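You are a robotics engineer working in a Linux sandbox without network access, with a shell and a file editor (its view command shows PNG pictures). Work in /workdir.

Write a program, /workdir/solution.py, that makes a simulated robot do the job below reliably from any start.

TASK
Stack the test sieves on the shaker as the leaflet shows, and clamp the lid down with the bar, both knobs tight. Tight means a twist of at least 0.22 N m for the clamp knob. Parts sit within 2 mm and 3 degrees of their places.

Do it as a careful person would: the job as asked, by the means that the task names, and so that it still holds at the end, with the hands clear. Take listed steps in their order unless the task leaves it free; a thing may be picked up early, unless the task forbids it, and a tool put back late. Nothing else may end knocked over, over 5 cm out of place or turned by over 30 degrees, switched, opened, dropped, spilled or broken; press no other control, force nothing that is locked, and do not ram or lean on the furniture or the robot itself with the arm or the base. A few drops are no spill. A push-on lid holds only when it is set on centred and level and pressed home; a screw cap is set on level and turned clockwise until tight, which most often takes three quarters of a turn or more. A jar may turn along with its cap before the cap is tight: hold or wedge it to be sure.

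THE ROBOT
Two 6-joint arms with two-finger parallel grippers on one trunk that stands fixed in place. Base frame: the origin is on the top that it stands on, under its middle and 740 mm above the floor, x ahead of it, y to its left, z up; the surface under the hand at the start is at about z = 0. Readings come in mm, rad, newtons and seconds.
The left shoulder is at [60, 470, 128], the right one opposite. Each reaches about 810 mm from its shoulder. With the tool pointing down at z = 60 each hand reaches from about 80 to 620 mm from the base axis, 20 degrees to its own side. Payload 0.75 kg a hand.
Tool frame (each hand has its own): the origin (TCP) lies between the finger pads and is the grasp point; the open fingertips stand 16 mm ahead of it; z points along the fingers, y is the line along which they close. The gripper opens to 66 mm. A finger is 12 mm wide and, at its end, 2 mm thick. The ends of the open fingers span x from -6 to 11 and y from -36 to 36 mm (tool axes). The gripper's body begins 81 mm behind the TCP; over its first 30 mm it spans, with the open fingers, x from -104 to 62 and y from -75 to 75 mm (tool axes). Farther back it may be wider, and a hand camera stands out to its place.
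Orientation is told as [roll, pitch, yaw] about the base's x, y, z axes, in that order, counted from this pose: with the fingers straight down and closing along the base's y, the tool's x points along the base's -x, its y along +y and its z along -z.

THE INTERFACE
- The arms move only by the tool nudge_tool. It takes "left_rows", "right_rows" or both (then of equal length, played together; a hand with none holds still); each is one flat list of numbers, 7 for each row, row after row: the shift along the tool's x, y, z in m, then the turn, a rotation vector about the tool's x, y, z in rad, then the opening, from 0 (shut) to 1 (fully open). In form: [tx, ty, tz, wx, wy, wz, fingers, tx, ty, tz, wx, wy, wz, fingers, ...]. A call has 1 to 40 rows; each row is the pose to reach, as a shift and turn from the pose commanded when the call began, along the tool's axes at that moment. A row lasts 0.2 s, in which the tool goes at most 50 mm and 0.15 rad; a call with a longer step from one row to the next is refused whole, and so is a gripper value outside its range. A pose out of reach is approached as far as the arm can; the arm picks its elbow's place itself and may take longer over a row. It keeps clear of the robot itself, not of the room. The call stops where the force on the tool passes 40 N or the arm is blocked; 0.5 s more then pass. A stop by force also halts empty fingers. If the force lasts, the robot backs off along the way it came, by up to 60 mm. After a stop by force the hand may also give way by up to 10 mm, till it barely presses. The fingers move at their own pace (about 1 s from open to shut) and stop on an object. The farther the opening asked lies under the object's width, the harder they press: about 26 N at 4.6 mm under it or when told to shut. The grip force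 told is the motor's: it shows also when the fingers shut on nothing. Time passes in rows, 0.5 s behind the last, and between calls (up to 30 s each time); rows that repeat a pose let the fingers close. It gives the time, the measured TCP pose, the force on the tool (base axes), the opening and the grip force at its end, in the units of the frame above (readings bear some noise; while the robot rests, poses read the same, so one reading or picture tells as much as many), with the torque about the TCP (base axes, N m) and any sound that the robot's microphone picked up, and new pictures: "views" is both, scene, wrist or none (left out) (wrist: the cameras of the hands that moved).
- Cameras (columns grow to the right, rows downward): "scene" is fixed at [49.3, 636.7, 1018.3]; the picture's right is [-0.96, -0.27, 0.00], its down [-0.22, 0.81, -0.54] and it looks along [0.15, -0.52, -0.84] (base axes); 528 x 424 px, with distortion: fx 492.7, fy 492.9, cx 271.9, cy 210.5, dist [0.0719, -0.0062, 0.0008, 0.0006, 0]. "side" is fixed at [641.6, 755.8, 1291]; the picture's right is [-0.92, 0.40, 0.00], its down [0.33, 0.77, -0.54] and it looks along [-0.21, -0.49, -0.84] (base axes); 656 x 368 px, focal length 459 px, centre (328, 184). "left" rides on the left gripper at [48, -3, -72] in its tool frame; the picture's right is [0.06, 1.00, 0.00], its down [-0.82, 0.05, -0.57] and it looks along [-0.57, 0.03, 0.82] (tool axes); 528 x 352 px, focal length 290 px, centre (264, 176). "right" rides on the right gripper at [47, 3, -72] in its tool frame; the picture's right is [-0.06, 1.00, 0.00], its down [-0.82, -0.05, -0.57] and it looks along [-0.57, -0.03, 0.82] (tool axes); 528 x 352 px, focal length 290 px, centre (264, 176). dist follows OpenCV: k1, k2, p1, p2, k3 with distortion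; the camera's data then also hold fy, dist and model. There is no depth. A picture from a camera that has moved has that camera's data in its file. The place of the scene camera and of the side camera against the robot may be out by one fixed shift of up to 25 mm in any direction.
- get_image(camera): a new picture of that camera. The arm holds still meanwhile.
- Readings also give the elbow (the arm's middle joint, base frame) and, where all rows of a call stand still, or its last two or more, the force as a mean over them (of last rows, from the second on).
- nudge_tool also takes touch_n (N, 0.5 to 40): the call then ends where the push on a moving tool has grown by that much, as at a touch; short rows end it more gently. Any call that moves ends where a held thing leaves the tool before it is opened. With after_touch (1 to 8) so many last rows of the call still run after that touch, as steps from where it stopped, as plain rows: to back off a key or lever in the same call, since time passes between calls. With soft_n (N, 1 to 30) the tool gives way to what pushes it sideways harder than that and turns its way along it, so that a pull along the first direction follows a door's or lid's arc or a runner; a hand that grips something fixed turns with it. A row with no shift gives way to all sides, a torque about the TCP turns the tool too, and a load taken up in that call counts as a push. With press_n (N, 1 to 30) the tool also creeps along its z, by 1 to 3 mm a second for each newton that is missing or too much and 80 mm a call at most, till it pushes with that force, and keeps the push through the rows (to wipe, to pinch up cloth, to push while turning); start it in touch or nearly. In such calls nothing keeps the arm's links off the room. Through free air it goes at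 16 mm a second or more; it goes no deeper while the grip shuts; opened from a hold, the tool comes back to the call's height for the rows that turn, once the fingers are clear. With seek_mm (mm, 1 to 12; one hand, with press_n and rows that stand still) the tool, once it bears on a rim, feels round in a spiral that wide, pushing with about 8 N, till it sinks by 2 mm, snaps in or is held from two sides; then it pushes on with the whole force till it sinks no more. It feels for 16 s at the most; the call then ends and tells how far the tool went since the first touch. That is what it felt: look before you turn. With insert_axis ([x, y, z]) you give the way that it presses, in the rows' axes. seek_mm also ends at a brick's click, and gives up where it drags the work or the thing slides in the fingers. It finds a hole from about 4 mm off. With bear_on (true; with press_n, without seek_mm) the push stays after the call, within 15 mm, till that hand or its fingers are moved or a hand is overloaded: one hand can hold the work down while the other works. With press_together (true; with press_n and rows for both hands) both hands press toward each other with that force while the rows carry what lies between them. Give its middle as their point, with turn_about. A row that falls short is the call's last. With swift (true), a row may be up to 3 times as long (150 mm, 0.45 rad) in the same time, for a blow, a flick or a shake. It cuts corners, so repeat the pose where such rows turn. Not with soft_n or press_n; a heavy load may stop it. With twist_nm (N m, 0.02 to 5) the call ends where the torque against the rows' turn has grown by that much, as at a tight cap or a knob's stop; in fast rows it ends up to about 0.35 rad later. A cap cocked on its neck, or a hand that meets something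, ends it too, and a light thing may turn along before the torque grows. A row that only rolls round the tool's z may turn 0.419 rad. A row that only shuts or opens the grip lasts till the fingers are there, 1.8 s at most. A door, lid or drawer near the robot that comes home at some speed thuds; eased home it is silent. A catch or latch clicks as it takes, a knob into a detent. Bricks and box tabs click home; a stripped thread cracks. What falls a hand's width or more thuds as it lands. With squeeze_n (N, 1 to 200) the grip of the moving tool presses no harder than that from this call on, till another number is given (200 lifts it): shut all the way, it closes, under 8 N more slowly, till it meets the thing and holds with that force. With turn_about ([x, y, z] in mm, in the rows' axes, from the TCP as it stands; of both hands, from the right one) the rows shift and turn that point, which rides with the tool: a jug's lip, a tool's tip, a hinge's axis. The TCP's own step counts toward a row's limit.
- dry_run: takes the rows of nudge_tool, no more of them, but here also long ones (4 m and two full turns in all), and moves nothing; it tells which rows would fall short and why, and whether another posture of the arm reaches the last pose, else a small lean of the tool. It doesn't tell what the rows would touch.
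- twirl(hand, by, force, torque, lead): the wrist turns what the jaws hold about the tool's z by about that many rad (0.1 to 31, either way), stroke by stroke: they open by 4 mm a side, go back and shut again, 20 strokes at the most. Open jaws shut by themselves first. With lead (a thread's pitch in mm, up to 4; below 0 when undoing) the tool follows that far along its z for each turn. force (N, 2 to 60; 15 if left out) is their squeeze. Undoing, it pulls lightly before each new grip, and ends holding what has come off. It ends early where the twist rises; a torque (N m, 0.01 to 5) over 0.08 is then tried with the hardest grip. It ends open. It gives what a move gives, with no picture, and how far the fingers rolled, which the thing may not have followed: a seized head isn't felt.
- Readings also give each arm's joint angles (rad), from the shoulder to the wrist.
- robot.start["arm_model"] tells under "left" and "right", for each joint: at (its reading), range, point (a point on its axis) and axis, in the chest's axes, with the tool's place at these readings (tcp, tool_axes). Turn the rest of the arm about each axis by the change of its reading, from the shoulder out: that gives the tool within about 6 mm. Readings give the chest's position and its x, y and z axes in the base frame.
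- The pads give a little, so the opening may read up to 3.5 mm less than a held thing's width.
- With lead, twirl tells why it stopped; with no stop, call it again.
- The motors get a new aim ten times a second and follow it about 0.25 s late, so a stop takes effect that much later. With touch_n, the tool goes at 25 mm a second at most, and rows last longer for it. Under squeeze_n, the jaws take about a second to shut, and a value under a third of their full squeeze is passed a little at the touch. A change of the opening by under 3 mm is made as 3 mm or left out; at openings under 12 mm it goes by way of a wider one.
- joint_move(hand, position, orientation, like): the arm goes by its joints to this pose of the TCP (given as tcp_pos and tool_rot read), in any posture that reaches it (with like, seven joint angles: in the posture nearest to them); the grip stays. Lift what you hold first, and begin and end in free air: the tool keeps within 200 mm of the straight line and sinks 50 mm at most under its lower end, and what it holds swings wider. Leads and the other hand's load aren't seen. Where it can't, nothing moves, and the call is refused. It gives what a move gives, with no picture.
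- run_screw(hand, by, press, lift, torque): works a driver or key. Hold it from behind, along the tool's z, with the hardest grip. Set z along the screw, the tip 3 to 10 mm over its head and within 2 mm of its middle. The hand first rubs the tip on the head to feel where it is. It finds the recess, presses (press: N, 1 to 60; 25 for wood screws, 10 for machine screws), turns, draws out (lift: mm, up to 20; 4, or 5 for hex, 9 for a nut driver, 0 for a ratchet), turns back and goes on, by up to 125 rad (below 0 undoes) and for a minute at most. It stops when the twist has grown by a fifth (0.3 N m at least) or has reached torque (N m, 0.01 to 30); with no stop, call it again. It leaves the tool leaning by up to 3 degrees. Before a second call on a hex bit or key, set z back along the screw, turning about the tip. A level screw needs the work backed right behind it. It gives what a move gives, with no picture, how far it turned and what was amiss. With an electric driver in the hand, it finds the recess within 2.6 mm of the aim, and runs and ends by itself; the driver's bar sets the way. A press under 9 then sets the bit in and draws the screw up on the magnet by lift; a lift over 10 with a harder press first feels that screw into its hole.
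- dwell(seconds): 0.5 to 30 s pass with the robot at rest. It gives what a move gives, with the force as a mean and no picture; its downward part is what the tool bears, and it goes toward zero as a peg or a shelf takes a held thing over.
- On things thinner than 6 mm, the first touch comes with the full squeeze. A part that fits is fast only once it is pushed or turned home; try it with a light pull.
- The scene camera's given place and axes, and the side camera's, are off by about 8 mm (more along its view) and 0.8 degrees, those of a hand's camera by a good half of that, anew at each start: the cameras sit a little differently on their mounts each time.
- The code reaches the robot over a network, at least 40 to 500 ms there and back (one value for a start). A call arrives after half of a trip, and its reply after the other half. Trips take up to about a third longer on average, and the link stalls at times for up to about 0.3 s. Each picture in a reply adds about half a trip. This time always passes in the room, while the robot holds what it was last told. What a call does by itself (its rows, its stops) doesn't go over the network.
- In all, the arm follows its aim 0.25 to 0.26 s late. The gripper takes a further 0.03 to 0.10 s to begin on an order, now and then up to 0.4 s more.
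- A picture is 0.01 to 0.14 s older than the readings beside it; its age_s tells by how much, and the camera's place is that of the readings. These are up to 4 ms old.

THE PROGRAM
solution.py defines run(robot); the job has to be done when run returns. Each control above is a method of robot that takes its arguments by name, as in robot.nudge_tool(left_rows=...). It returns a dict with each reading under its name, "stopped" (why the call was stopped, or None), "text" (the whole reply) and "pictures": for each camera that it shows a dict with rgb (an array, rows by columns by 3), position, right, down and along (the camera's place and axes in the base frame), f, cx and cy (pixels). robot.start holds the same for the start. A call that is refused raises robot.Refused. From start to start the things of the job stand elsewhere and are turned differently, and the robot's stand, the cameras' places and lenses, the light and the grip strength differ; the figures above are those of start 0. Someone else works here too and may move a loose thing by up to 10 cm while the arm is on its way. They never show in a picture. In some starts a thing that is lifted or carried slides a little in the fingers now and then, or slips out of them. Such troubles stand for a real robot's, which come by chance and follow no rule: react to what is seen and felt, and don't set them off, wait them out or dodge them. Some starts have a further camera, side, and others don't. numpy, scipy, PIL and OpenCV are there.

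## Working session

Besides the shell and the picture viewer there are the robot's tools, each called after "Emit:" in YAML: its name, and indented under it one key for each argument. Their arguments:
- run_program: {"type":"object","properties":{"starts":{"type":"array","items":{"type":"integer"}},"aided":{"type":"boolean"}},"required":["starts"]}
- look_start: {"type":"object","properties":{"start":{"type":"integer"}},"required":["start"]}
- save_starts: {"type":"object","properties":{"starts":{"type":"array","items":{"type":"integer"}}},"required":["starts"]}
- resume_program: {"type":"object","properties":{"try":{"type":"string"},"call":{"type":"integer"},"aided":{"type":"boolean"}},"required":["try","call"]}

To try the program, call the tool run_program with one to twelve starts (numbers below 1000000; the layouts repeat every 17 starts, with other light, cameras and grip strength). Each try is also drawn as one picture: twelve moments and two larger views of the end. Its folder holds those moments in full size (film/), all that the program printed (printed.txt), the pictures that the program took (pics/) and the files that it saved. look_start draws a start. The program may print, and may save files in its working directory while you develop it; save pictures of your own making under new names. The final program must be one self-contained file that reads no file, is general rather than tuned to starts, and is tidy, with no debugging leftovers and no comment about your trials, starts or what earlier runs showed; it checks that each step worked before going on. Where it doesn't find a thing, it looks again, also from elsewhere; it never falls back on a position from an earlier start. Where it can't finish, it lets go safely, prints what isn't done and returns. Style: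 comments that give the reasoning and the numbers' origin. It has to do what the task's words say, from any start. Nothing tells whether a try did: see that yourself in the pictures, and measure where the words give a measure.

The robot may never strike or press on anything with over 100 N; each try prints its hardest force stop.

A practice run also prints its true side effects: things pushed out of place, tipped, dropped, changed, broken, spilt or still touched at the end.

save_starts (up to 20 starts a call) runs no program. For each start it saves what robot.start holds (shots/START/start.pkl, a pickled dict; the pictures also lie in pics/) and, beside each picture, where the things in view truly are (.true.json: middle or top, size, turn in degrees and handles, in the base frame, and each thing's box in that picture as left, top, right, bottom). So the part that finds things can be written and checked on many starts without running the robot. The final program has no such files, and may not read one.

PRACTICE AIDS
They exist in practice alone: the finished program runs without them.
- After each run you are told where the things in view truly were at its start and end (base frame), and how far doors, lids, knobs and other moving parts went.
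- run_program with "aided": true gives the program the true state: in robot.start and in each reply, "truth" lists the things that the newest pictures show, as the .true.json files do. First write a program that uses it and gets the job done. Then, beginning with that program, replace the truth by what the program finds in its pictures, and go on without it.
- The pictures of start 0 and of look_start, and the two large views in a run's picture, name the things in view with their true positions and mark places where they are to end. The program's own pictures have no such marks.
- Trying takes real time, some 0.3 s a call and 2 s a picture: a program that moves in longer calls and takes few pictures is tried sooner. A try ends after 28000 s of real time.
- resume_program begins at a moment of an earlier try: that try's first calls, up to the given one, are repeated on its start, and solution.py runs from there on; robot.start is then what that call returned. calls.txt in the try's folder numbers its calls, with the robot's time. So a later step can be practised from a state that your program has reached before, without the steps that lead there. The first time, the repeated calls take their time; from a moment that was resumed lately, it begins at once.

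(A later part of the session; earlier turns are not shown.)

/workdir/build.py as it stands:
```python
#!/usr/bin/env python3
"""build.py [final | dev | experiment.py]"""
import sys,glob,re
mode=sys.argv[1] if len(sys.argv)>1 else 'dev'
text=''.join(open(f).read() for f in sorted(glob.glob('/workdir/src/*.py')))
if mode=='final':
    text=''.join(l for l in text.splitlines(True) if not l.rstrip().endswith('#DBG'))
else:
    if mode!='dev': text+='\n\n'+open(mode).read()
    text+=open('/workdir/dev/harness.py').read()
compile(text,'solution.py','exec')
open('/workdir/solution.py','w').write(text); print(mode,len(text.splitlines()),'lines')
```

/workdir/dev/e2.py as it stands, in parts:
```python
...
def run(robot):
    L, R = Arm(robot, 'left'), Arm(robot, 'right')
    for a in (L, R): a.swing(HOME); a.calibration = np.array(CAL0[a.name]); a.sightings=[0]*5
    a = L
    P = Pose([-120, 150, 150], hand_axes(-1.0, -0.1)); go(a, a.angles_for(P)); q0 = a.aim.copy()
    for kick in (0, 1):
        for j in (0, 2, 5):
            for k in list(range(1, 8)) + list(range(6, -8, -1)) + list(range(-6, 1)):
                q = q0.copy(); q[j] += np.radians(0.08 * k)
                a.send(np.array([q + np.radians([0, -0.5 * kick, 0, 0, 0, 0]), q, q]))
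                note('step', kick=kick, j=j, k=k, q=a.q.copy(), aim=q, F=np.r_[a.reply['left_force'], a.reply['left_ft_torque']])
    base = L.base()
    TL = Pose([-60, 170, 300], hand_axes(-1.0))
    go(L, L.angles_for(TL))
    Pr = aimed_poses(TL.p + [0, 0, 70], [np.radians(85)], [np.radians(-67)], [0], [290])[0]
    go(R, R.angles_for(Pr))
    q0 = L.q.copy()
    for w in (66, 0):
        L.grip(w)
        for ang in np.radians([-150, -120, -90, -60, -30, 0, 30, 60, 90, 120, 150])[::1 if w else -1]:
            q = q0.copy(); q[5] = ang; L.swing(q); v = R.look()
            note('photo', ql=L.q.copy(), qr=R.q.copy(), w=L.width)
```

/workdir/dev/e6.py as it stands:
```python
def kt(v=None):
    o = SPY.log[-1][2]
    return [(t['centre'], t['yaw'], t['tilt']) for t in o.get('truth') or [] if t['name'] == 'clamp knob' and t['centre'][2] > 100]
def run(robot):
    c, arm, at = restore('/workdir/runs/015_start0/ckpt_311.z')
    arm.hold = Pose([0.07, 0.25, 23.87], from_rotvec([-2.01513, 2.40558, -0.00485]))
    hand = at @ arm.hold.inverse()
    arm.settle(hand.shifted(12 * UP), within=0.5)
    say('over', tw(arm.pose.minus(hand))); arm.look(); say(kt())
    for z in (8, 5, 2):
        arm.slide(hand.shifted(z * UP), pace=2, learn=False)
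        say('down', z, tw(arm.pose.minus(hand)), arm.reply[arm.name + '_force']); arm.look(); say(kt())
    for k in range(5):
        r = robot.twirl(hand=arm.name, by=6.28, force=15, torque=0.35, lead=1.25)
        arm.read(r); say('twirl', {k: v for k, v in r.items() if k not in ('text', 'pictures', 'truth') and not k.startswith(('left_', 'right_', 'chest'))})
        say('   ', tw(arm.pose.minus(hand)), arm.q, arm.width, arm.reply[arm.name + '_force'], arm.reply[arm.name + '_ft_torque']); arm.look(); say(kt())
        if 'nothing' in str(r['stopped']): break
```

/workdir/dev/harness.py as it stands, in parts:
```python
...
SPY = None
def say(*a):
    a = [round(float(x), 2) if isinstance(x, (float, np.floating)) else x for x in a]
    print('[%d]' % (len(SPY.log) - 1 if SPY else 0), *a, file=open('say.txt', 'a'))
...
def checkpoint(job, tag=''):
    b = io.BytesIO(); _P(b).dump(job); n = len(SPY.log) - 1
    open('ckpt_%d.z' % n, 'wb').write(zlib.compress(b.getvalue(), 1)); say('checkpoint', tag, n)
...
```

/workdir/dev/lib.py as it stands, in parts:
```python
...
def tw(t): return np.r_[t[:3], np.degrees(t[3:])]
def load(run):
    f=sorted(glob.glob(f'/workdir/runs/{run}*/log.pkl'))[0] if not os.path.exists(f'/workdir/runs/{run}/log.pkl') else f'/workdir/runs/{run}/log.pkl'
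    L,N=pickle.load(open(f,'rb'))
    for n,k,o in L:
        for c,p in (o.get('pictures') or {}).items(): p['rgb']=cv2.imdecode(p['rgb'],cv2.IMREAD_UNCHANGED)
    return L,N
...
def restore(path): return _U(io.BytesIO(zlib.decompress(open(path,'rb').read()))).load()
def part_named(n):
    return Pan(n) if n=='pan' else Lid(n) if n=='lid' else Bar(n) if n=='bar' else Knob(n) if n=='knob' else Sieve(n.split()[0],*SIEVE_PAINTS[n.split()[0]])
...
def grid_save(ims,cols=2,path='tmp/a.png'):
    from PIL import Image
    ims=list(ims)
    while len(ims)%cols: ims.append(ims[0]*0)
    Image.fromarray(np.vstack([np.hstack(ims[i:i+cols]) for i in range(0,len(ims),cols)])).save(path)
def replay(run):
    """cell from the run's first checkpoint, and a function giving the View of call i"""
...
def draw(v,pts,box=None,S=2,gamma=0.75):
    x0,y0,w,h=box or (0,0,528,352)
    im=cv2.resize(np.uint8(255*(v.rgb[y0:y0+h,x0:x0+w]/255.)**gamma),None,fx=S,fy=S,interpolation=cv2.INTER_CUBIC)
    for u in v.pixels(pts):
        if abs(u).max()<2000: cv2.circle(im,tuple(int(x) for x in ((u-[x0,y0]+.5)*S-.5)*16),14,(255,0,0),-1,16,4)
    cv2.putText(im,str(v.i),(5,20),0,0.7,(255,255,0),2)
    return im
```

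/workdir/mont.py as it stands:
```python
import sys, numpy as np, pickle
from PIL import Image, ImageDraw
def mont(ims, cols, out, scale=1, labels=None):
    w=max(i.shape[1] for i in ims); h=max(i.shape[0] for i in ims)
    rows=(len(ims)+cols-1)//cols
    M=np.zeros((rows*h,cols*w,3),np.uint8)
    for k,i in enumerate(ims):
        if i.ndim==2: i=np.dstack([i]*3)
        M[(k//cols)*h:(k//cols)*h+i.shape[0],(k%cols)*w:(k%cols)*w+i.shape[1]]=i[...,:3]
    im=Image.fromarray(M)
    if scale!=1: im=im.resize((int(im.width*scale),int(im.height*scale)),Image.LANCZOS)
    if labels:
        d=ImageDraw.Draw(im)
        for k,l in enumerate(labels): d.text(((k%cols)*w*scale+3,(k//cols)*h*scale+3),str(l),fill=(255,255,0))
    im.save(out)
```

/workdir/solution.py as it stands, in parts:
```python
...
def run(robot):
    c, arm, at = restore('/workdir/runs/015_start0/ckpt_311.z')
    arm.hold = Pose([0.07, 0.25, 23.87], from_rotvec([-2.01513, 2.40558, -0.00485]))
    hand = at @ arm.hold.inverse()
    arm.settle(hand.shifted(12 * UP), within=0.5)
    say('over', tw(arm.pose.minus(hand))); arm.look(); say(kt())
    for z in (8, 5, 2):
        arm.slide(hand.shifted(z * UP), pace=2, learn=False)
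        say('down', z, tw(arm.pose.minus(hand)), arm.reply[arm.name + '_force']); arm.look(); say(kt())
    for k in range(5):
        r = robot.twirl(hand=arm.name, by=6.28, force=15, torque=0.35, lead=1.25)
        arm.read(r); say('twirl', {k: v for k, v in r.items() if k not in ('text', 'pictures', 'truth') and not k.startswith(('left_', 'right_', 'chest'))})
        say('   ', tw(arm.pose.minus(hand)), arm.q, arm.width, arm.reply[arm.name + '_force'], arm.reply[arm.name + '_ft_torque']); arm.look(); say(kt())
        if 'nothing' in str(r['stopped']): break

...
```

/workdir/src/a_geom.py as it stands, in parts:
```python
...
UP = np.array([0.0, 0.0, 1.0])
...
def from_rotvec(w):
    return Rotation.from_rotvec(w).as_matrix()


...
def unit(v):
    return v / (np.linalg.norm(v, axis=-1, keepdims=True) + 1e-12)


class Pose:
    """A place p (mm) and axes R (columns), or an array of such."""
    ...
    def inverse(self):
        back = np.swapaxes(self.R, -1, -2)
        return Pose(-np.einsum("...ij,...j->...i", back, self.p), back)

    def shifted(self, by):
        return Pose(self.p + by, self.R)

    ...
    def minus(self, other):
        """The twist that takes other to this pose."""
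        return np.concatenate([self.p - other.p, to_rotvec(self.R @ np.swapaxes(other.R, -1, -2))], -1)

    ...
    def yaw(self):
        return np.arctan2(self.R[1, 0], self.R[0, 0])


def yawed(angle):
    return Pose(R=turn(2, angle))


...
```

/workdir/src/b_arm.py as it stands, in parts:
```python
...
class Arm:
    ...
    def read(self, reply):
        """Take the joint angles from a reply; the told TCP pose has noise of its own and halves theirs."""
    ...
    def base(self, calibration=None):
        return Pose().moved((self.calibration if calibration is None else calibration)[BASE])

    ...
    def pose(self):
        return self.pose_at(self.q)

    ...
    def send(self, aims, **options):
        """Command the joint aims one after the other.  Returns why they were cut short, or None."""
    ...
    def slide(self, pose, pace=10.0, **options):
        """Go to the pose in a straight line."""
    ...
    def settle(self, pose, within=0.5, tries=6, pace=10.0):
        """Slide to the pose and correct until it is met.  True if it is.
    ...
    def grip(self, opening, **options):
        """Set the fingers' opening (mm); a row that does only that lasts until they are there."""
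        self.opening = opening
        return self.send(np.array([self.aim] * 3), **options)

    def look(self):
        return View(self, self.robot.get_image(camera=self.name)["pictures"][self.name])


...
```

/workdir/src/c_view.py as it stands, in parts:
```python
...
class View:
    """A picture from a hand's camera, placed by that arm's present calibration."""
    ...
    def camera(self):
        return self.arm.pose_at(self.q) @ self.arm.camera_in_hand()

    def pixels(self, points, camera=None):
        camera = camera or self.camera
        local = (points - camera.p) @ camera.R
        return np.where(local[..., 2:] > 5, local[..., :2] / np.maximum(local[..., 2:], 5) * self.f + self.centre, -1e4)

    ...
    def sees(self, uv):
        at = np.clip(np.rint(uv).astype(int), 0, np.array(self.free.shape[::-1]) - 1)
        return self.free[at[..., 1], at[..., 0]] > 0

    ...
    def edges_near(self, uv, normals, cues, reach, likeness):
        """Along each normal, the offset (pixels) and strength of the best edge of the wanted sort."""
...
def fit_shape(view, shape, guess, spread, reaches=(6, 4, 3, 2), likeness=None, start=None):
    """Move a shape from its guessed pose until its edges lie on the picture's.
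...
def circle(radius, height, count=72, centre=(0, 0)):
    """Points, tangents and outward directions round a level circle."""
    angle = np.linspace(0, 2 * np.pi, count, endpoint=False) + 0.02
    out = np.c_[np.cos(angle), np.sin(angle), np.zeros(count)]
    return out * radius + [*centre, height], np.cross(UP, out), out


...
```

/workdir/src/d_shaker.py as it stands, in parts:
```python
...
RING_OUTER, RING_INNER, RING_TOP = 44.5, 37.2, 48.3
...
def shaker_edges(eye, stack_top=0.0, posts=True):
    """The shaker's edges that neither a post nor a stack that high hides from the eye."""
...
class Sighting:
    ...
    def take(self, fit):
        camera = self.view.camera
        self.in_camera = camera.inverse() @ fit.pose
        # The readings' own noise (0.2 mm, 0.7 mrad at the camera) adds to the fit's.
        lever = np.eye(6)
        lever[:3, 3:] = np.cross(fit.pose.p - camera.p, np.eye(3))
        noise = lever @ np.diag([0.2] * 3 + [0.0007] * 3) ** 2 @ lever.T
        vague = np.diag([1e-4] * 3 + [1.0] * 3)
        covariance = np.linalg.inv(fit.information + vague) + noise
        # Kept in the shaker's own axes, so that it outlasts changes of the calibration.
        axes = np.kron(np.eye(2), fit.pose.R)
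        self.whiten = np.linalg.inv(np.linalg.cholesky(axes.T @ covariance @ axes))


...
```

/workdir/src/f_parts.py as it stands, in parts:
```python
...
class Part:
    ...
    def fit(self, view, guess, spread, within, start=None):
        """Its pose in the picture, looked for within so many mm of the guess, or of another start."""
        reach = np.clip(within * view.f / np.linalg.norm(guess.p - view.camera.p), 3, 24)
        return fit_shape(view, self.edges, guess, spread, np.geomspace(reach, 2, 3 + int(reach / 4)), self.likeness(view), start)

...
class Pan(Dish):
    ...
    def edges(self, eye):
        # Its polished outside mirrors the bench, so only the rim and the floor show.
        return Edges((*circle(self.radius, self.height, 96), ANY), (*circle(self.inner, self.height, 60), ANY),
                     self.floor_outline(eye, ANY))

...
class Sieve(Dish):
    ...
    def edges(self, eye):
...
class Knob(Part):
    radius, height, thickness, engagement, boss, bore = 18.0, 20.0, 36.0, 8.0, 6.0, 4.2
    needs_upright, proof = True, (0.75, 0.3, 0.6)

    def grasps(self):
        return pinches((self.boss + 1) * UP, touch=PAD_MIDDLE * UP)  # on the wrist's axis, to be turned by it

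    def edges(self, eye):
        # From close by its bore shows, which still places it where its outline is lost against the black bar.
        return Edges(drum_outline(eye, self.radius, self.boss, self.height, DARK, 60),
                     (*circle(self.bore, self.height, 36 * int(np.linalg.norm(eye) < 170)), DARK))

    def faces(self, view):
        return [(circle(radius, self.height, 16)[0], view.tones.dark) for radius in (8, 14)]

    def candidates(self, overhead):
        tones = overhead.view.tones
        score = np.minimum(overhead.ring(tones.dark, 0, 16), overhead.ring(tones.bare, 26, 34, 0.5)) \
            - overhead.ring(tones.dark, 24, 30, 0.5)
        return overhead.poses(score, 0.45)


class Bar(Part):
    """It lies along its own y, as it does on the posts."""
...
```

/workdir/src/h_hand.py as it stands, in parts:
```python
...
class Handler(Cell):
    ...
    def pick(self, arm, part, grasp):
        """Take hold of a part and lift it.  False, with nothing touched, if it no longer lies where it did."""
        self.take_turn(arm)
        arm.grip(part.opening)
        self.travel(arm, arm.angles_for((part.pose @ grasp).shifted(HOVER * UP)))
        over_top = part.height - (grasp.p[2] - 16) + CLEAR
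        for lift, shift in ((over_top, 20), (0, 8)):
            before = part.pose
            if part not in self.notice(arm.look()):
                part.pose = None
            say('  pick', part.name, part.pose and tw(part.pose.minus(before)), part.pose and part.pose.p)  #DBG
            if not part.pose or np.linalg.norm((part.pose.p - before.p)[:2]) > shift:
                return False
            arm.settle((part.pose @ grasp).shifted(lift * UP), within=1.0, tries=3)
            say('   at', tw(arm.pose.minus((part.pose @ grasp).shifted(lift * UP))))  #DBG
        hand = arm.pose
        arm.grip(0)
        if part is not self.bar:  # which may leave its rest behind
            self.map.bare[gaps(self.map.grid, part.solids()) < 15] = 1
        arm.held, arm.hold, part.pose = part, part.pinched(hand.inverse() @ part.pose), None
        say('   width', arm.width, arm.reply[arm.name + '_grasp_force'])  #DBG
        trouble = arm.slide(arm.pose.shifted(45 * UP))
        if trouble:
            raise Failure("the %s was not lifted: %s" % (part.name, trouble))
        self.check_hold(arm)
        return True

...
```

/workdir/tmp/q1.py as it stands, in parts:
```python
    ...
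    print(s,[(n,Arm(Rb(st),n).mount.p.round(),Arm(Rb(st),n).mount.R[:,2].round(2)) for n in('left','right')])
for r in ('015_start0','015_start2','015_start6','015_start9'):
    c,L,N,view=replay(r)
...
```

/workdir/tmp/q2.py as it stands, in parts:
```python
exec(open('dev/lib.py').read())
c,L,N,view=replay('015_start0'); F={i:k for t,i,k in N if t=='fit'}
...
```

View /workdir/tmp/a.png

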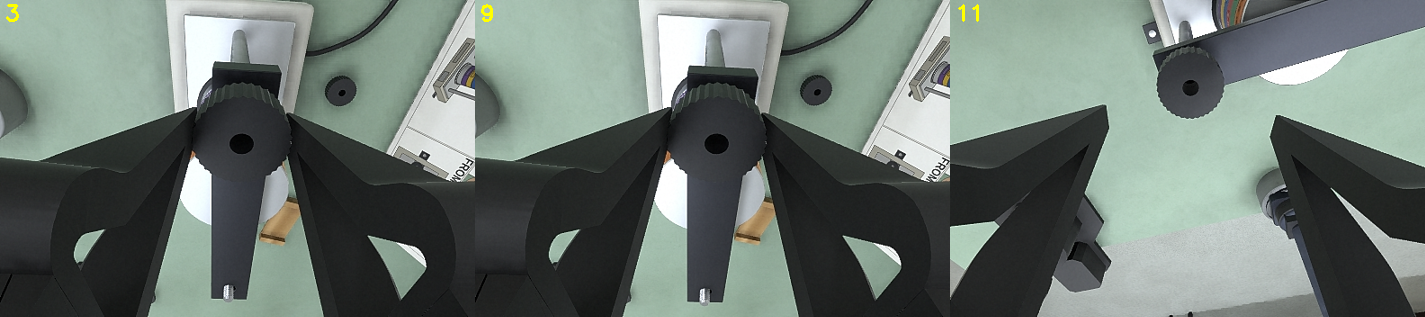

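```bash
cd /workdir && cat > tmp/q3.py <<'EOF'
exec(open('dev/lib.py').read())
for r in sys.argv[1:]:
    c,L,N,view=replay(r); rows=[]
    for t,i,k in N:
        if t!='fit': continue
        part=part_named(k['part']); P=Pose(*k['pose']); mid=P(np.array([[0,0,part.height/2]]))[0]
        if np.hypot(*mid[:2])>90: continue
        T=np.array([t['centre'] for t in L[i][2]['truth']]); a=c.arms[k['arm']=='right']
        B=(c.arms[0].base().inverse().p+c.arms[1].base().inverse().p)/2*[1,1,0]
        d=T-B-mid; d=d[np.linalg.norm(d,axis=1).argmin()]
        v=view(i); top=0 if part.name=='pan' and k['kind']=='hold' else P.p[2]+part.height
        f=fit_shape(v,lambda e:shaker_edges(e,top),Pose(),[2,2,2,.006,.006,.006],(4,3,2))
        sh=f.pose(mid[None])[0]-mid
        rows.append((i,k['arm'][0],k['kind'][0],k['part'][:4],d,sh,f.matched))
    m=np.median([x[4] for x in rows],0)*[1,1,0]
    print(r,m,[np.degrees(a.base().yaw()).round(2) for a in c.arms])
    for x in rows: print('  ',*x[:4],(x[4]-m).round(1),' local',x[5].round(1),x[6])
EOF
python tmp/q3.py 015_start0 015_start2 | sed 's/  */ /g; s/\[ /[/g; s/ \]/]/g'
```

```text
015_start0 [-1.14 -7.4 0.] [np.float64(-1.39), np.float64(-0.79)]
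 100 r h pan [0.1 0.3 0.7] local [-0. 0.5 -0.9] 28
 105 r i pan [0.2 -0.2 0.9] local [-0.2 0.6 -0.9] 38
 123 l h purp [-0.1 -0.1 1.4] local [-0.4 -0. -1.] 28
 129 l i purp [0. 0.1 1.8] local [-0.2 -0.9 -1.4] 48
 145 r h yell [0.1 -0.1 0.3] local [-0.4 0.3 -1.3] 24
 155 r i yell [0. -0.2 1.7] local [-0.2 -0. -0.8] 33
 174 l h blue [0.3 0.2 1.] local [-0.2 -0.3 -0.8] 41
 180 l i blue [-0.4 -0.1 1.9] local [-0.2 -0.3 -1.3] 66
 196 r h red [0.6 0.4 1.2] local [-0.2 0.5 -0.1] 14
 201 r i red [0.5 -0.3 1.9] local [0.2 -0.2 -0.5] 32
 216 l h gree [0. -0.8 0.5] local [-0.2 0. 0.] 8
 223 l i gree [-0. 0. 1.8] local [-0.2 -0.2 -1.4] 31
 241 r h oran [-0.8 0.3 -0.1] local [0. 0.1 -0.3] 12
 247 r i oran [-0.1 -0.7 1.9] local [-0.4 0.1 -1.2] 45
 262 r h lid [-0.3 -0.3 0.5] local [0.1 -0.1 -0.2] 15
 268 r i lid [0.6 0.7 1.4] local [-0.4 -0.4 -0.9] 69
 285 r h bar [-0.5 0.9 0.4] local [-0.8 -0.3 -0.1] 2
 295 r i bar [-0.1 0.6 0.9] local [0.3 -0.5 -0.] 19
 311 l h knob [-1.1 6.8 6.5] local [-0. 0.6 0.4] 69
015_start2 [-1.85 0.38 0.] [np.float64(0.15), np.float64(0.02)]
 103 l h pan [-0.7 1.1 1.9] local [0.2 0.2 -1.] 47
 109 l i pan [1. 0.9 1.4] local [-0.3 0. -1.1] 66
 126 l h purp [0.2 0.1 1.5] local [0.1 -0.3 -1.4] 36
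 133 l i purp [0.5 0. 1.9] local [0.2 -0.2 -1.3] 58
 153 r h yell [0.4 0.5 0.3] local [0.4 -0.3 -1.2] 34
 163 r i yell [-0.1 1.1 2.] local [0.2 -0.2 -1.1] 49
 182 l h blue [-0.2 -0.8 0.3] local [0.3 -0.2 -1.] 49
 187 l i blue [0. -0.2 1.9] local [0.4 -0.3 -1.2] 68
 206 r h red [0.3 0.9 0.4] local [-0.1 -0.5 -1.] 45
 212 r i red [-0.2 0.4 1.8] local [0.1 -0.5 -1.] 62
 228 l h gree [-0.5 -0.1 1.4] local [0.5 -0.4 -0.1] 18
 235 l i gree [-0.2 -0.6 1.] local [-0.2 -0.3 -1.4] 44
 249 l h oran [0.2 -1. 1.] local [-0. 0.1 -1.1] 21
 255 l i oran [0.3 -0.3 0.7] local [0.1 -0.2 -1.3] 49
 273 r h lid [-0. -0. 1.] local [0.2 0.3 0.] 16
 279 r i lid [1.8 -2.2 -0.1] local [0.1 -0. -1.3] 70
 296 r h bar [-0.4 20.5 -39.] local [-0. -0.1 -0.] 12
```

```bash
cd /workdir && cat > tmp/q4.py <<'EOF'
exec(open('dev/lib.py').read())
c=restore('runs/015_start0/ckpt_311.z')[0]; L,N=load('017_start0'); a=c.arms[0]
hold=Pose([0.07, 0.25, 23.87], from_rotvec([-2.01513, 2.40558, -0.00485])); ims=[]
L0,_=load('015_start0')
for LL,i in ((L0,311),(L,3),(L,9),(L,11)):
    a.read(LL[i-1][2]); v=View(a,LL[i][2]['pictures']['left']); v.rgb=LL[i][2]['pictures']['left']['rgb']; v.i=i
    mid=(a.pose@hold)(np.array([[0,0,10.]]))[0]
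    f=fit_shape(v,lambda e:shaker_edges(e,208),Pose(),[2,2,2,.006,.006,.006],(4,3,2))
    b=Bar('bar').fit(v,Pose([0,0,208]),[2,2,.5,.003,.003,.01],3)
    k=Knob('k').fit(v,Pose([0,78,227]) if i==11 else a.pose@hold,[2,2,.5,.003,.003,.01],3)
    print(i,mid,[t['centre'] for t in LL[i][2]['truth'] if t['name']=='clamp knob'][-1],'local',f.pose(mid[None])[0]-mid,f.matched,'bar',tw(b.pose.minus(Pose())),b.matched,'knob',k.pose.p)
    ims.append(draw(v,np.vstack([shaker_edges(v.camera.p,208).points,circle(3.8,228,12,(0,-78))[0],Bar('b').edges(v.camera.p-208*UP).points+208*UP]),(150,0,230,300),2))
grid_save(ims[:3],3)
EOF
python tmp/q4.py | sed 's/  */ /g; s/\[ /[/g; s/ \]/]/g'
```

```text
311 [-0.32 76.54 246.77] [327.0, 98.0, 248.0] local [0.15 0.54 0.4] 73 bar [1.25 0.43 207.85 0.04 0.01 -0.05] 98 knob [-0.36 76.84 237.03]
3 [-0.25 77.8 241.45] [327.0, 100.0, 243.0] local [0.23 0.58 0.] 73 bar [1.33 0.28 207.52 0.05 0.01 0.] 97 knob [-0.25 78.09 231.73]
9 [-0.79 78.67 237.97] [327.0, 100.0, 239.0] local [0.48 0.51 0.29] 82 bar [1.34 0.17 207.69 -0.02 0.01 -0.02] 98 knob [-0.74 78.88 228.23]
11 [-2.04 79.61 289.47] [328.0, 98.0, 237.0] local [0.16 0.3 -0.54] 38 bar [0.79 0.76 207.86 -0.01 0.01 0.04] 48 knob [-0.07 77.9 226.58]
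```

View /workdir/tmp/a.png

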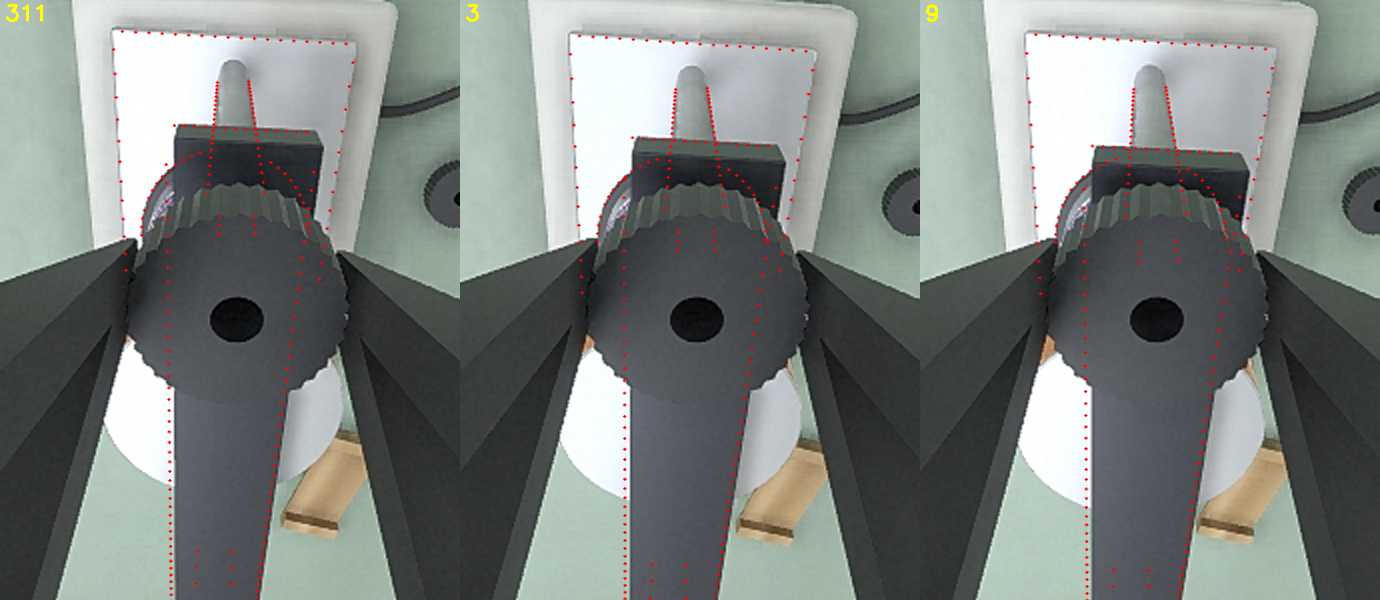

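```bash
cd /workdir && cat > tmp/q5.py <<'EOF'
exec(open('dev/lib.py').read())
# per picture: fit, then mean outward offset (px and mm) of each feature family
R=[]
for r in ('015_start0','015_start2','015_start6','015_start9'):
    c,L,N,view=replay(r); F={i:k for t,i,k in N if t=='fit'}
    first=min(F)
    for i,(n,k,o) in enumerate(L):
        if n!='get_image': continue
        top=0
        if i>=first:
            if i not in F or F[i]['kind']!='inspect' or F[i]['part']=='bar': continue
            top=F[i]['pose'][0][2]+27
        v=view(i)
        f=fit_shape(v,lambda e:shaker_edges(e,top),Pose(),[3,3,3,.004,.004,.004],(3,2,1.5))
        if f.matched<30 or f.share<.6: continue
        cam=v.camera; d=np.linalg.norm(cam.p-42*UP); ray=unit(42*UP-cam.p)
        E=shaker_edges(cam.p,top); P=f.pose(E.points); uv=v.pixels(P)
        nr=unit(v.pixels(P+.1*E.along)-uv)[:,::-1]*[1,-1]; ow=(v.pixels(P+.1*E.out)-uv); sc=(nr*ow).sum(1)*10; nr*=np.sign(sc)[:,None]
        s=v.sees(uv); off,st=v.edges_near(uv[s],nr[s],E.cues[s],1.5,None); p=E.points[s]; rad=np.hypot(*p[:,:2].T); ok=(st>6)&(abs(off)<1.2)
        geo=np.sign((E.out[s][:,:2]*p[:,:2]).sum(1))
        fam=dict(ro=abs(rad-RING_OUTER)<.1,ri=abs(rad-RING_INNER)<.1,px=(abs(abs(p[:,0])-55)<.01),py=(abs(abs(p[:,1])-94)<.01))
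        R.append([d,(f.pose(42*UP[None])[0]-42*UP)@ray,f.matched]+[np.median((off*geo)[m&ok]) if (m&ok).sum()>5 else np.nan for m in fam.values()])
R=np.array(R)
for lo,hi in ((0,150),(150,200),(200,250),(250,300),(300,350),(350,400),(400,600)):
    m=(R[:,0]>lo)&(R[:,0]<=hi); print(lo,hi,m.sum(),np.nanmean(R[m],0),R[m,1].std().round(2))
EOF
python tmp/q5.py 2>/dev/null
```

```text
0 150 2 [146.34   0.85  39.5    0.14    nan   0.05  -0.12] 0.14
150 200 7 [173.1    0.78  48.43   0.36    nan  -0.18  -0.06] 0.55
200 250 6 [224.42   0.78  99.17   0.15   0.04   0.1   -0.13] 0.63
250 300 8 [274.75   0.36 114.25   0.12  -0.07   0.14  -0.32] 1.42
300 350 7 [322.26  -0.06 219.14   0.02  -0.02  -0.3   -0.  ] 0.68
350 400 70 [380.1    0.13 246.11   0.03   0.04  -0.06  -0.02] 0.67
400 600 23 [451.23  -0.51 164.57  -0.1   -0.02   0.03   0.18] 0.92
```

```bash
cd /workdir && python - <<'EOF'
p='src/d_shaker.py'; s=open(p).read()
s=s.replace('''        self.in_camera = camera.inverse() @ fit.pose
''','''        self.in_camera = camera.inverse() @ fit.pose
        # Held against close-ups, fits from this far off come out 0.3 % too near.
        self.in_camera = self.in_camera.shifted(0.003 * self.in_camera.p)
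''')
open(p,'w').write(s)
p='src/f_parts.py'; s=open(p).read()
s=s.replace("radius, height, thickness, engagement, boss, bore = 18.0, 20.0","radius, height, thickness, engagement, boss, bore = 17.8, 20.0")
open(p,'w').write(s)
EOF
cat > dev/e6.py <<'EOF'
def kt(v=None):
    o = SPY.log[-1][2]
    return [(t['centre'], t['yaw'], t['tilt']) for t in o.get('truth') or [] if t['name'] == 'clamp knob' and t['centre'][2] > 100]
def run(robot):
    c, arm, at = restore('/workdir/runs/015_start0/ckpt_311.z')
    arm.hold = Pose([0.07, 0.25, 23.87], from_rotvec([-2.01513, 2.40558, -0.00485]))
    n = arm.name; s = arm.chain.sign
    def rep(tag):
        r = arm.reply; arm.look()
        say(tag, (arm.pose @ arm.hold).p - at.p, 'q6', arm.q[5], arm.aim[5] - arm.q[5], 'w', arm.width, r[n + '_grasp_force'], r[n + '_force'], r[n + '_ft_torque'][2], r.get('heard'), kt())
    def roll(to, step=0.13, **o):
        aims = np.tile(arm.aim, (int(abs(to - arm.aim[5]) / step) + 1, 1)); aims[:, 5] = np.linspace(arm.aim[5], to, len(aims) + 1)[1:]
        return arm.send(aims, **o)
    roll(-2.6 * s)
    at = at.shifted([0.6, -0.8, -1])
    at = at @ yawed((arm.pose @ arm.hold).yaw() - at.yaw())
    hand = at @ arm.hold.inverse()
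    arm.settle(hand.shifted(12 * UP), within=0.5); rep('over')
    arm.slide(hand.shifted(3 * UP), pace=2, learn=False); rep('down')
    for a in (-2.0, -1.0, 0.5, 2.6):
        roll(a * s, twist_nm=0.15); rep('roll')
    for k in range(7):
        arm.grip(48); rep('open')
        roll(-2.6 * s)
        arm.grip(0, squeeze_n=10); rep('shut')
        t = roll(2.6 * s, twist_nm=0.12); rep('stroke')
        if t: break
    checkpoint((c, arm, at))
EOF
./build.py dev/e6.py
```

```text
dev/e6.py 1692 lines
```

Emit:
resume_program:
  try: "015_start0"
  call: 311
  aided: true

```text
start 0: the program ran to its end; ended at 970 s after 79 calls; force stops 0; side effects: sv knob1 is still touched; picture: runs/018_start0/film.png
truly, at the start (base frame, mm): sieve pan middle [235.0, -206.0, 14.0], turned 29.0 degrees; test sieve middle [119.0, 222.0, 14.0], turned -82.0 degrees; test sieve middle [91.0, -292.0, 14.0], turned -44.0 degrees; test sieve middle [502.0, 436.0, 14.0], turned 64.0 degrees; test sieve middle [120.0, -78.0, 14.0], turned 91.0 degrees; test sieve middle [331.0, 388.0, 14.0], turned 166.0 degrees; test sieve middle [486.0, -55.0, 14.0], turned -175.0 degrees; sieve lid middle [444.0, -384.0, 13.0], turned -140.0 degrees; clamp bar middle [428.0, -215.0, 20.0], turned -105.0 degrees; clamp knob middle [460.0, 38.0, 10.0], turned 22.0 degrees; clamp knob middle [288.0, 201.0, 10.0], turned -38.0 degrees; bar rest middle [428.0, -215.0, 7.0], turned -105.0 degrees
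truly, at the end (base frame, mm): sieve pan middle [328.0, 21.0, 56.0], turned -161.0 degrees; test sieve middle [328.0, 20.0, 76.0], turned 107.0 degrees; test sieve middle [328.0, 20.0, 96.0], turned 116.0 degrees; test sieve middle [329.0, 21.0, 116.0], turned 133.0 degrees; test sieve middle [329.0, 20.0, 136.0], turned 60.0 degrees; test sieve middle [328.0, 21.0, 156.0], turned -114.0 degrees; test sieve middle [328.0, 21.0, 176.0], turned 158.0 degrees; sieve lid middle [328.0, 21.0, 195.0], turned 180.0 degrees; clamp bar middle [329.0, 21.0, 214.0], turned 90.0 degrees; clamp knob middle [460.0, 38.0, 10.0], turned 22.0 degrees; clamp knob middle [328.0, 98.0, 230.0], turned 124.0 degrees; leaflet middle [662.0, 28.0, 133.0], turned -93.0 degrees; bar rest middle [428.0, -215.0, 7.0], turned -105.0 degrees
```

```bash
cd /workdir && sed 's/  */ /g' runs/018_start0/say.txt | cut -c1-230
```

```text
[6] over [-0.4 -0.23 11.06] q6 2.59 -0.0 w 34.9 25.8 [-1.9, 1.5, -4.8] 0.05 None [([329.0, 96.0, 242.0], -23.0, 0)]
[8] down [-0.73 0.61 8.21] q6 2.6 -0.0 w 34.7 25.6 [-4.4, 5.2, -4.6] 0.01 None [([328.0, 98.0, 239.0], -19.0, 4)]
[10] roll [-0.94 0.82 8.3 ] q6 2.01 -0.01 w 34.7 26.1 [-4.3, 4.9, -4.2] 0.04 None [([328.0, 98.0, 239.0], -53.0, 4)]
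[12] roll [-0.41 1.1 8.76] q6 1.01 -0.01 w 34.7 25.6 [1.1, -1.0, 1.7] -0.01 None [([327.0, 98.0, 239.0], -111.0, 5)]
[14] roll [-0.35 0.8 9.11] q6 -0.49 -0.01 w 34.7 26.3 [4.3, -4.4, 6.2] -0.02 None [([328.0, 99.0, 239.0], 164.0, 6)]
[16] roll [-0.35 0.54 9.23] q6 -2.59 -0.01 w 34.7 26.0 [2.8, -2.5, 2.9] -0.03 None [([328.0, 98.0, 240.0], 44.0, 4)]
[18] open [-0.39 0.45 9.07] q6 -2.6 -0.0 w 47.9 0.2 [4.7, -4.1, 5.7] -0.04 None [([328.0, 98.0, 238.0], 44.0, 0)]
[22] shut [-0.68 0.4 8.08] q6 2.6 -0.0 w 34.7 9.3 [-0.9, -0.1, 1.5] -0.02 None [([328.0, 98.0, 238.0], 44.0, 0)]
[25] stroke [-0.48 -0.02 7.07] q6 -2.59 -0.01 w 34.6 8.4 [-2.8, 3.2, -0.7] 0.05 None [([328.0, 98.0, 237.0], 109.0, 0)]
[27] open [-0.33 -0.09 7.35] q6 -2.6 -0.0 w 47.5 0.1 [-5.5, 6.8, -5.7] 0.08 None [([328.0, 98.0, 237.0], 109.0, 0)]
[31] shut [-0.75 0.34 7.69] q6 2.6 -0.0 w 34.4 9.5 [-4.2, 5.6, -0.3] 0.01 None [([328.0, 98.0, 237.0], 110.0, 0)]
[34] stroke [-0.47 0.23 6.8 ] q6 -2.59 -0.01 w 34.4 9.8 [-2.9, 2.5, 0.2] 0.08 None [([328.0, 98.0, 236.0], 173.0, 0)]
[36] open [-0.83 0.7 7.24] q6 -2.59 -0.01 w 48.2 0.1 [-8.2, 9.8, -7.8] 0.04 None [([328.0, 98.0, 236.0], 173.0, 0)]
[40] shut [-0.48 0.44 6.94] q6 2.6 -0.0 w 34.4 10.1 [3.8, -4.9, 5.3] 0.01 None [([328.0, 98.0, 236.0], 173.0, 0)]
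[43] stroke [-0.66 0.37 6.44] q6 -2.58 -0.02 w 34.4 10.0 [2.2, -1.9, 0.9] 0.04 None [([328.0, 98.0, 235.0], -125.0, 0)]
[45] open [-0.43 0.32 6.35] q6 -2.59 -0.01 w 48.4 0.1 [2.9, -4.9, 3.3] -0.03 None [([328.0, 98.0, 235.0], -125.0, 0)]
[49] shut [-0.58 0.4 7.12] q6 2.6 -0.0 w 34.7 8.9 [-7.5, 9.1, -5.2] -0.04 None [([328.0, 98.0, 235.0], -124.0, 0)]
[52] stroke [-0.27 0.55 6.65] q6 -2.59 -0.01 w 34.6 8.9 [-0.6, 1.7, -0.1] 0.07 None [([328.0, 98.0, 234.0], -63.0, 0)]
[54] open [-0.29 0.33 6.45] q6 -2.59 -0.01 w 47.5 0.1 [3.0, -5.4, 4.4] -0.01 None [([328.0, 98.0, 234.0], -63.0, 0)]
[58] shut [-0.61 0.34 6.83] q6 2.6 -0.0 w 34.9 9.4 [3.4, -5.3, 4.4] 0.0 None [([328.0, 98.0, 234.0], -63.0, 0)]
[61] stroke [-0.24 0.34 6.37] q6 -2.59 -0.01 w 34.7 8.4 [-1.4, 0.8, 0.4] 0.05 None [([328.0, 98.0, 233.0], -1.0, 0)]
[63] open [-0.22 0.26 6.45] q6 -2.59 -0.01 w 47.9 0.0 [-0.4, -0.2, -1.1] 0.02 None [([328.0, 98.0, 233.0], -1.0, 0)]
[67] shut [-0.63 0.04 6.85] q6 2.6 -0.0 w 35.3 9.5 [-3.1, 2.7, -0.8] 0.03 None [([328.0, 98.0, 233.0], 0.0, 0)]
[70] stroke [-0.01 0.08 5.87] q6 -2.59 -0.01 w 35.3 9.7 [1.2, -3.6, 2.0] 0.01 None [([328.0, 98.0, 232.0], 62.0, 0)]
[72] open [0.05 0.05 6. ] q6 -2.59 -0.01 w 48.2 0.1 [-0.3, 0.7, -0.8] 0.02 None [([328.0, 98.0, 232.0], 62.0, 0)]
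[76] shut [-0.57 -0.2 6.66] q6 2.61 -0.01 w 35.3 9.8 [-2.6, 3.5, 0.3] 0.0 None [([328.0, 98.0, 232.0], 62.0, 0)]
[79] stroke [ 0.09 -0.03 5.67] q6 -2.59 -0.01 w 35.3 9.8 [3.0, -3.7, 2.9] 0.01 None [([328.0, 98.0, 230.0], 124.0, 0)]
[79] checkpoint 79
[79] cpu 0.41 time None
```

```bash
cd /workdir && cat > dev/e6.py <<'EOF'
def kt(v=None):
    o = SPY.log[-1][2]
    return [(t['centre'], t['yaw'], t['tilt']) for t in o.get('truth') or [] if t['name'] == 'clamp knob' and t['centre'][2] > 100]
def run(robot):
    c, arm, at = restore('/workdir/runs/018_start0/ckpt_79.z')
    n = arm.name; s = arm.chain.sign
    def rep(tag):
        r = arm.reply; arm.look()
        say(tag, (arm.pose @ arm.hold).p - at.p, 'q6 %.3f %.3f' % (arm.q[5], arm.aim[5] - arm.q[5]), 'w', arm.width, r[n + '_grasp_force'], r[n + '_force'], r[n + '_ft_torque'][2], r.get('heard'), kt())
    def roll(to, step=0.13, **o):
        aims = np.tile(arm.aim, (int(abs(to - arm.aim[5]) / step) + 1, 1)); aims[:, 5] = np.linspace(arm.aim[5], to, len(aims) + 1)[1:]
        return arm.send(aims, **o)
    arm.grip(48); roll(-2.6 * s); arm.grip(0, squeeze_n=10); rep('shut')
    t = roll(2.6 * s, twist_nm=0.12); rep('stroke')
    if not t:
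        arm.grip(48); roll(-2.6 * s); arm.grip(0, squeeze_n=10); rep('shut')
        t = roll(2.6 * s, twist_nm=0.12); rep('stroke')
    arm.grip(48); rep('open'); roll(-1.0 * s); arm.grip(0, squeeze_n=200); rep('shut')
    for k in range(26):
        roll(arm.aim[5] + 0.03 * s, 0.04); arm.send(np.array([arm.aim] * 2)); rep('step')
        if arm.reply.get('heard'): break
    arm.grip(48); rep('open')
EOF
./build.py dev/e6.py
```

```text
dev/e6.py 1686 lines
```

Emit:
resume_program:
  try: "018_start0"
  call: 390
  aided: true

```text
start 0: the program ran to its end; ended at 1057 s after 92 calls; force stops 0; side effects: none; picture: runs/019_start0/film.png
truly, at the start (base frame, mm): sieve pan middle [235.0, -206.0, 14.0], turned 29.0 degrees; test sieve middle [119.0, 222.0, 14.0], turned -82.0 degrees; test sieve middle [91.0, -292.0, 14.0], turned -44.0 degrees; test sieve middle [502.0, 436.0, 14.0], turned 64.0 degrees; test sieve middle [120.0, -78.0, 14.0], turned 91.0 degrees; test sieve middle [331.0, 388.0, 14.0], turned 166.0 degrees; test sieve middle [486.0, -55.0, 14.0], turned -175.0 degrees; sieve lid middle [444.0, -384.0, 13.0], turned -140.0 degrees; clamp bar middle [428.0, -215.0, 20.0], turned -105.0 degrees; clamp knob middle [460.0, 38.0, 10.0], turned 22.0 degrees; clamp knob middle [288.0, 201.0, 10.0], turned -38.0 degrees; bar rest middle [428.0, -215.0, 7.0], turned -105.0 degrees
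truly, at the end (base frame, mm): sieve pan middle [328.0, 21.0, 56.0], turned -161.0 degrees; test sieve middle [328.0, 20.0, 76.0], turned 107.0 degrees; test sieve middle [328.0, 20.0, 96.0], turned 116.0 degrees; test sieve middle [329.0, 21.0, 116.0], turned 133.0 degrees; test sieve middle [329.0, 20.0, 136.0], turned 60.0 degrees; test sieve middle [328.0, 21.0, 156.0], turned -114.0 degrees; test sieve middle [328.0, 21.0, 176.0], turned 158.0 degrees; sieve lid middle [328.0, 21.0, 195.0], turned 180.0 degrees; clamp bar middle [329.0, 21.0, 214.0], turned 90.0 degrees; clamp knob middle [460.0, 38.0, 10.0], turned 22.0 degrees; clamp knob middle [328.0, 98.0, 230.0], turned 12.0 degrees; leaflet middle [662.0, 28.0, 133.0], turned -93.0 degrees; bar rest middle [428.0, -215.0, 7.0], turned -105.0 degrees
```

```bash
cd /workdir && sed 's/  */ /g; s/None//; s/\.0,/,/g' runs/019_start0/say.txt | cut -c1-230
```

```text
[5] shut [-0.51 -0.09 6.44] q6 2.602 -0.002 w 35.5 9.6 [9.8, -13.3, 12.6] 0.03  [([328, 98, 230.0], 125, 0)]
[6] !! nudge_tool stopped in row 17 (left hand): the torque grew by the amount asked; the commanded pose is now the measured one []
[7] stroke [0.19 0.66 6.35] q6 0.631 0.000 w 34.6 10.4 [0, 1.2, 0.5] -0.27  [([328, 98, 230.0], 28, 0)]
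[9] open [0.18 0.53 6.51] q6 0.641 -0.010 w 48.2 0.1 [-2.9, 4.2, -3.3] 0.0  [([328, 98, 230.0], 28, 0)]
[12] shut [0.18 0.85 6.4 ] q6 1.011 -0.011 w 34.7 25.7 [-5.4, 5.3, -1.2] 0.02  [([328, 98, 230.0], 28, 0)]
[15] step [0.13 0.89 6.32] q6 1.000 -0.030 w 34.7 26.0 [3.8, -7, 7.4] 0.22  [([328, 98, 230.0], 27, 0)]
[18] step [0.11 0.88 6.35] q6 0.972 -0.032 w 34.7 26.0 [5.3, -7.1, 7.7] 0.22  [([328, 98, 230.0], 26, 0)]
[21] step [0.22 0.91 6.39] q6 0.947 -0.037 w 34.7 25.6 [0.7, -1.4, 0.5] 0.31  [([328, 98, 230.0], 24, 0)]
[24] step [0.18 0.91 6.36] q6 0.919 -0.039 w 34.7 26.8 [0.3, -1.5, -0.6] 0.36  [([328, 98, 230.0], 23, 0)]
[27] step [0.24 0.79 6.21] q6 0.889 -0.039 w 34.7 25.9 [3, -4.6, 4.3] 0.41  [([328, 98, 230.0], 21, 0)]
[30] step [0.29 0.8 6.22] q6 0.859 -0.039 w 34.7 26.4 [-1.8, 0.3, -0.5] 0.39  [([328, 98, 230.0], 20, 0)]
[33] step [0.33 0.81 6.23] q6 0.830 -0.040 w 34.7 25.9 [-1.4, -0.1, 0.4] 0.39  [([328, 98, 230.0], 19, 0)]
[36] step [0.55 0.85 6.42] q6 0.801 -0.041 w 34.9 25.8 [7.1, -9.7, 10.8] 0.31  [([328, 98, 230.0], 19, 0)]
[39] step [0.4 0.88 6.22] q6 0.770 -0.040 w 34.9 26.5 [3, -5.8, 5.0] 0.38  [([328, 98, 230.0], 18, 0)]
[42] step [0.34 0.7 6.26] q6 0.735 -0.035 w 34.9 26.2 [0, -2.8, 2.9] 0.32  [([328, 98, 230.0], 18, 0)]
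[45] step [0.38 0.61 6.44] q6 0.709 -0.039 w 34.9 25.5 [-7.5, 9.7, -3.4] 0.38  [([328, 98, 230.0], 17, 0)]
[48] step [0.78 0.55 6.45] q6 0.675 -0.035 w 34.9 25.6 [-5.4, 6.8, -2.0] 0.3  [([328, 98, 230.0], 17, 0)]
[51] step [0.7 0.56 6.49] q6 0.649 -0.039 w 34.9 25.2 [-6.5, 6.1, -0.8] 0.32  [([328, 98, 230.0], 17, 0)]
[54] step [0.61 0.53 6.45] q6 0.613 -0.033 w 34.7 25.7 [3.3, -6.2, 5.4] 0.25  [([328, 98, 230.0], 16, 0)]
[57] step [0.49 0.63 6.63] q6 0.586 -0.036 w 34.7 25.9 [-7.6, 9.8, -4.1] 0.27  [([328, 98, 230.0], 16, 0)]
[60] step [0.49 0.59 6.65] q6 0.552 -0.032 w 34.6 26.5 [-5.8, 7.4, -1.3] 0.24  [([328, 98, 230.0], 16, 0)]
[63] step [0.7 0.4 6.55] q6 0.515 -0.025 w 34.4 25.8 [2.1, -2.4, 3.0] 0.12  [([328, 98, 230.0], 16, 0)]
[66] step [0.44 0.42 6.46] q6 0.487 -0.027 w 34.0 25.9 [-3.9, 5.2, -1.3] 0.18  [([328, 98, 230.0], 16, 0)]
[69] step [0.76 0.45 6.47] q6 0.461 -0.031 w 34.0 26.0 [5.3, -7.1, 6.0] 0.28  [([328, 98, 230.0], 16, 0)]
[72] step [0.74 0.45 6.42] q6 0.439 -0.039 w 33.8 26.4 [4.2, -6.9, 6.3] 0.37  [([328, 98, 230.0], 16, 0)]
[75] step [0.65 0.31 6.52] q6 0.412 -0.042 w 33.8 26.1 [4.4, -5.5, 4.8] 0.4  [([328, 98, 230.0], 15, 0)]
[78] step [0.5 0.32 6.38] q6 0.387 -0.047 w 33.8 26.3 [5.8, -7.4, 7.9] 0.48  [([328, 98, 230.0], 15, 0)]
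[81] step [0.35 0.14 6.45] q6 0.356 -0.046 w 34.0 25.7 [2.1, -3.5, 3.8] 0.5  [([328, 98, 230.0], 14, 0)]
[84] step [0.21 0.1 6.46] q6 0.332 -0.052 w 34.0 25.7 [-11.2, 11.3, -7.6] 0.6  [([328, 98, 230.0], 13, 0)]
[87] step [0.13 0.3 6.51] q6 0.305 -0.055 w 34.0 26.1 [3.9, -5.6, 6.4] 0.54  [([328, 98, 230.0], 13, 0)]
[90] step [0.1 0.25 6.32] q6 0.279 -0.059 w 34.2 25.9 [4.2, -6.8, 6.6] 0.6  [([328, 98, 230.0], 12, 0)]
[92] open [-0.6 -0.15 6.44] q6 0.233 -0.013 w 48.2 0.0 [1.9, -3.6, 2.5] 0.01  [([328, 98, 230.0], 12, 0)]
[92] cpu 0.42 time 
```

```bash
cd /workdir && cat > dev/e6.py <<'EOF'
def kt(v=None):
    o = SPY.log[-1][2]
    return [(t['centre'], t['tilt']) for t in o.get('truth') or [] if t['name'] == 'clamp knob' and t['centre'][2] > 100]
def run(robot):
    c, arm, at = restore('/workdir/runs/015_start0/ckpt_311.z')
    arm.hold = Pose([0.07, 0.25, 23.87], from_rotvec([-2.01513, 2.40558, -0.00485]))
    n = arm.name; s = arm.chain.sign
    def rep(tag):
        r = arm.reply; arm.look()
        say(tag, (arm.pose @ arm.hold).p - at.p, 'w', arm.width, r.get('heard'), kt())
    at = at.shifted([0.6, -1.2, -1])
    hand = at @ arm.hold.inverse()
    for off in ((2.5, 0), (0, -2.5), (-3.3, 0), (0, 3.3), (4.2, 0), (0, -4.2), (-5, 0)):
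        h = hand.shifted([*off, 0])
        arm.settle(h.shifted(11 * UP), within=0.4); rep('over %s' % (off,))
        arm.slide(h.shifted(4.5 * UP), pace=2, learn=False); rep('  down')
        arm.grip(44); rep('  open')
        if not kt() or kt()[0][0][2] < 236 or kt()[0][1] > 3: break
        arm.settle(hand.shifted(8 * UP), within=0.4); arm.grip(0)
        arm.slide(hand.shifted(14 * UP), pace=3)
EOF
./build.py dev/e6.py
```

```text
dev/e6.py 1684 lines
```

Emit:
resume_program:
  try: "015_start0"
  call: 311
  aided: true

```text
start 0: the program ran to its end; ended at 781 s after 9 calls; force stops 0; side effects: none; picture: runs/020_start0/film.png
truly, at the start (base frame, mm): sieve pan middle [235.0, -206.0, 14.0], turned 29.0 degrees; test sieve middle [119.0, 222.0, 14.0], turned -82.0 degrees; test sieve middle [91.0, -292.0, 14.0], turned -44.0 degrees; test sieve middle [502.0, 436.0, 14.0], turned 64.0 degrees; test sieve middle [120.0, -78.0, 14.0], turned 91.0 degrees; test sieve middle [331.0, 388.0, 14.0], turned 166.0 degrees; test sieve middle [486.0, -55.0, 14.0], turned -175.0 degrees; sieve lid middle [444.0, -384.0, 13.0], turned -140.0 degrees; clamp bar middle [428.0, -215.0, 20.0], turned -105.0 degrees; clamp knob middle [460.0, 38.0, 10.0], turned 22.0 degrees; clamp knob middle [288.0, 201.0, 10.0], turned -38.0 degrees; bar rest middle [428.0, -215.0, 7.0], turned -105.0 degrees
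truly, at the end (base frame, mm): sieve pan middle [328.0, 21.0, 56.0], turned -161.0 degrees; test sieve middle [328.0, 20.0, 76.0], turned 107.0 degrees; test sieve middle [328.0, 20.0, 96.0], turned 116.0 degrees; test sieve middle [329.0, 21.0, 116.0], turned 133.0 degrees; test sieve middle [329.0, 20.0, 136.0], turned 60.0 degrees; test sieve middle [328.0, 21.0, 156.0], turned -114.0 degrees; test sieve middle [328.0, 21.0, 176.0], turned 158.0 degrees; sieve lid middle [328.0, 21.0, 195.0], turned 180.0 degrees; clamp bar middle [329.0, 21.0, 214.0], turned 90.0 degrees; clamp knob middle [460.0, 38.0, 10.0], turned 22.0 degrees; clamp knob middle [332.0, 99.0, 239.0], turned 152.0 degrees; leaflet middle [662.0, 28.0, 133.0], turned -93.0 degrees; bar rest middle [428.0, -215.0, 7.0], turned -105.0 degrees
```

```bash
cd /workdir && sed 's/  */ /g; s/None//; s/\.0,/,/g' runs/020_start0/say.txt | cut -c1-230
```

```text
[5] over (2.5, 0) [ 2.53 -0.17 11.08] w 34.9  [([331, 98, 241.0], 0)]
[7] down [2.31 0.15 8.78] w 34.9  [([330, 99, 239.0], 1)]
[9] open [2.31 0.15 8.78] w 43.9  [([332, 99, 239.0], 6)]
[9] cpu 0.07 time 
```

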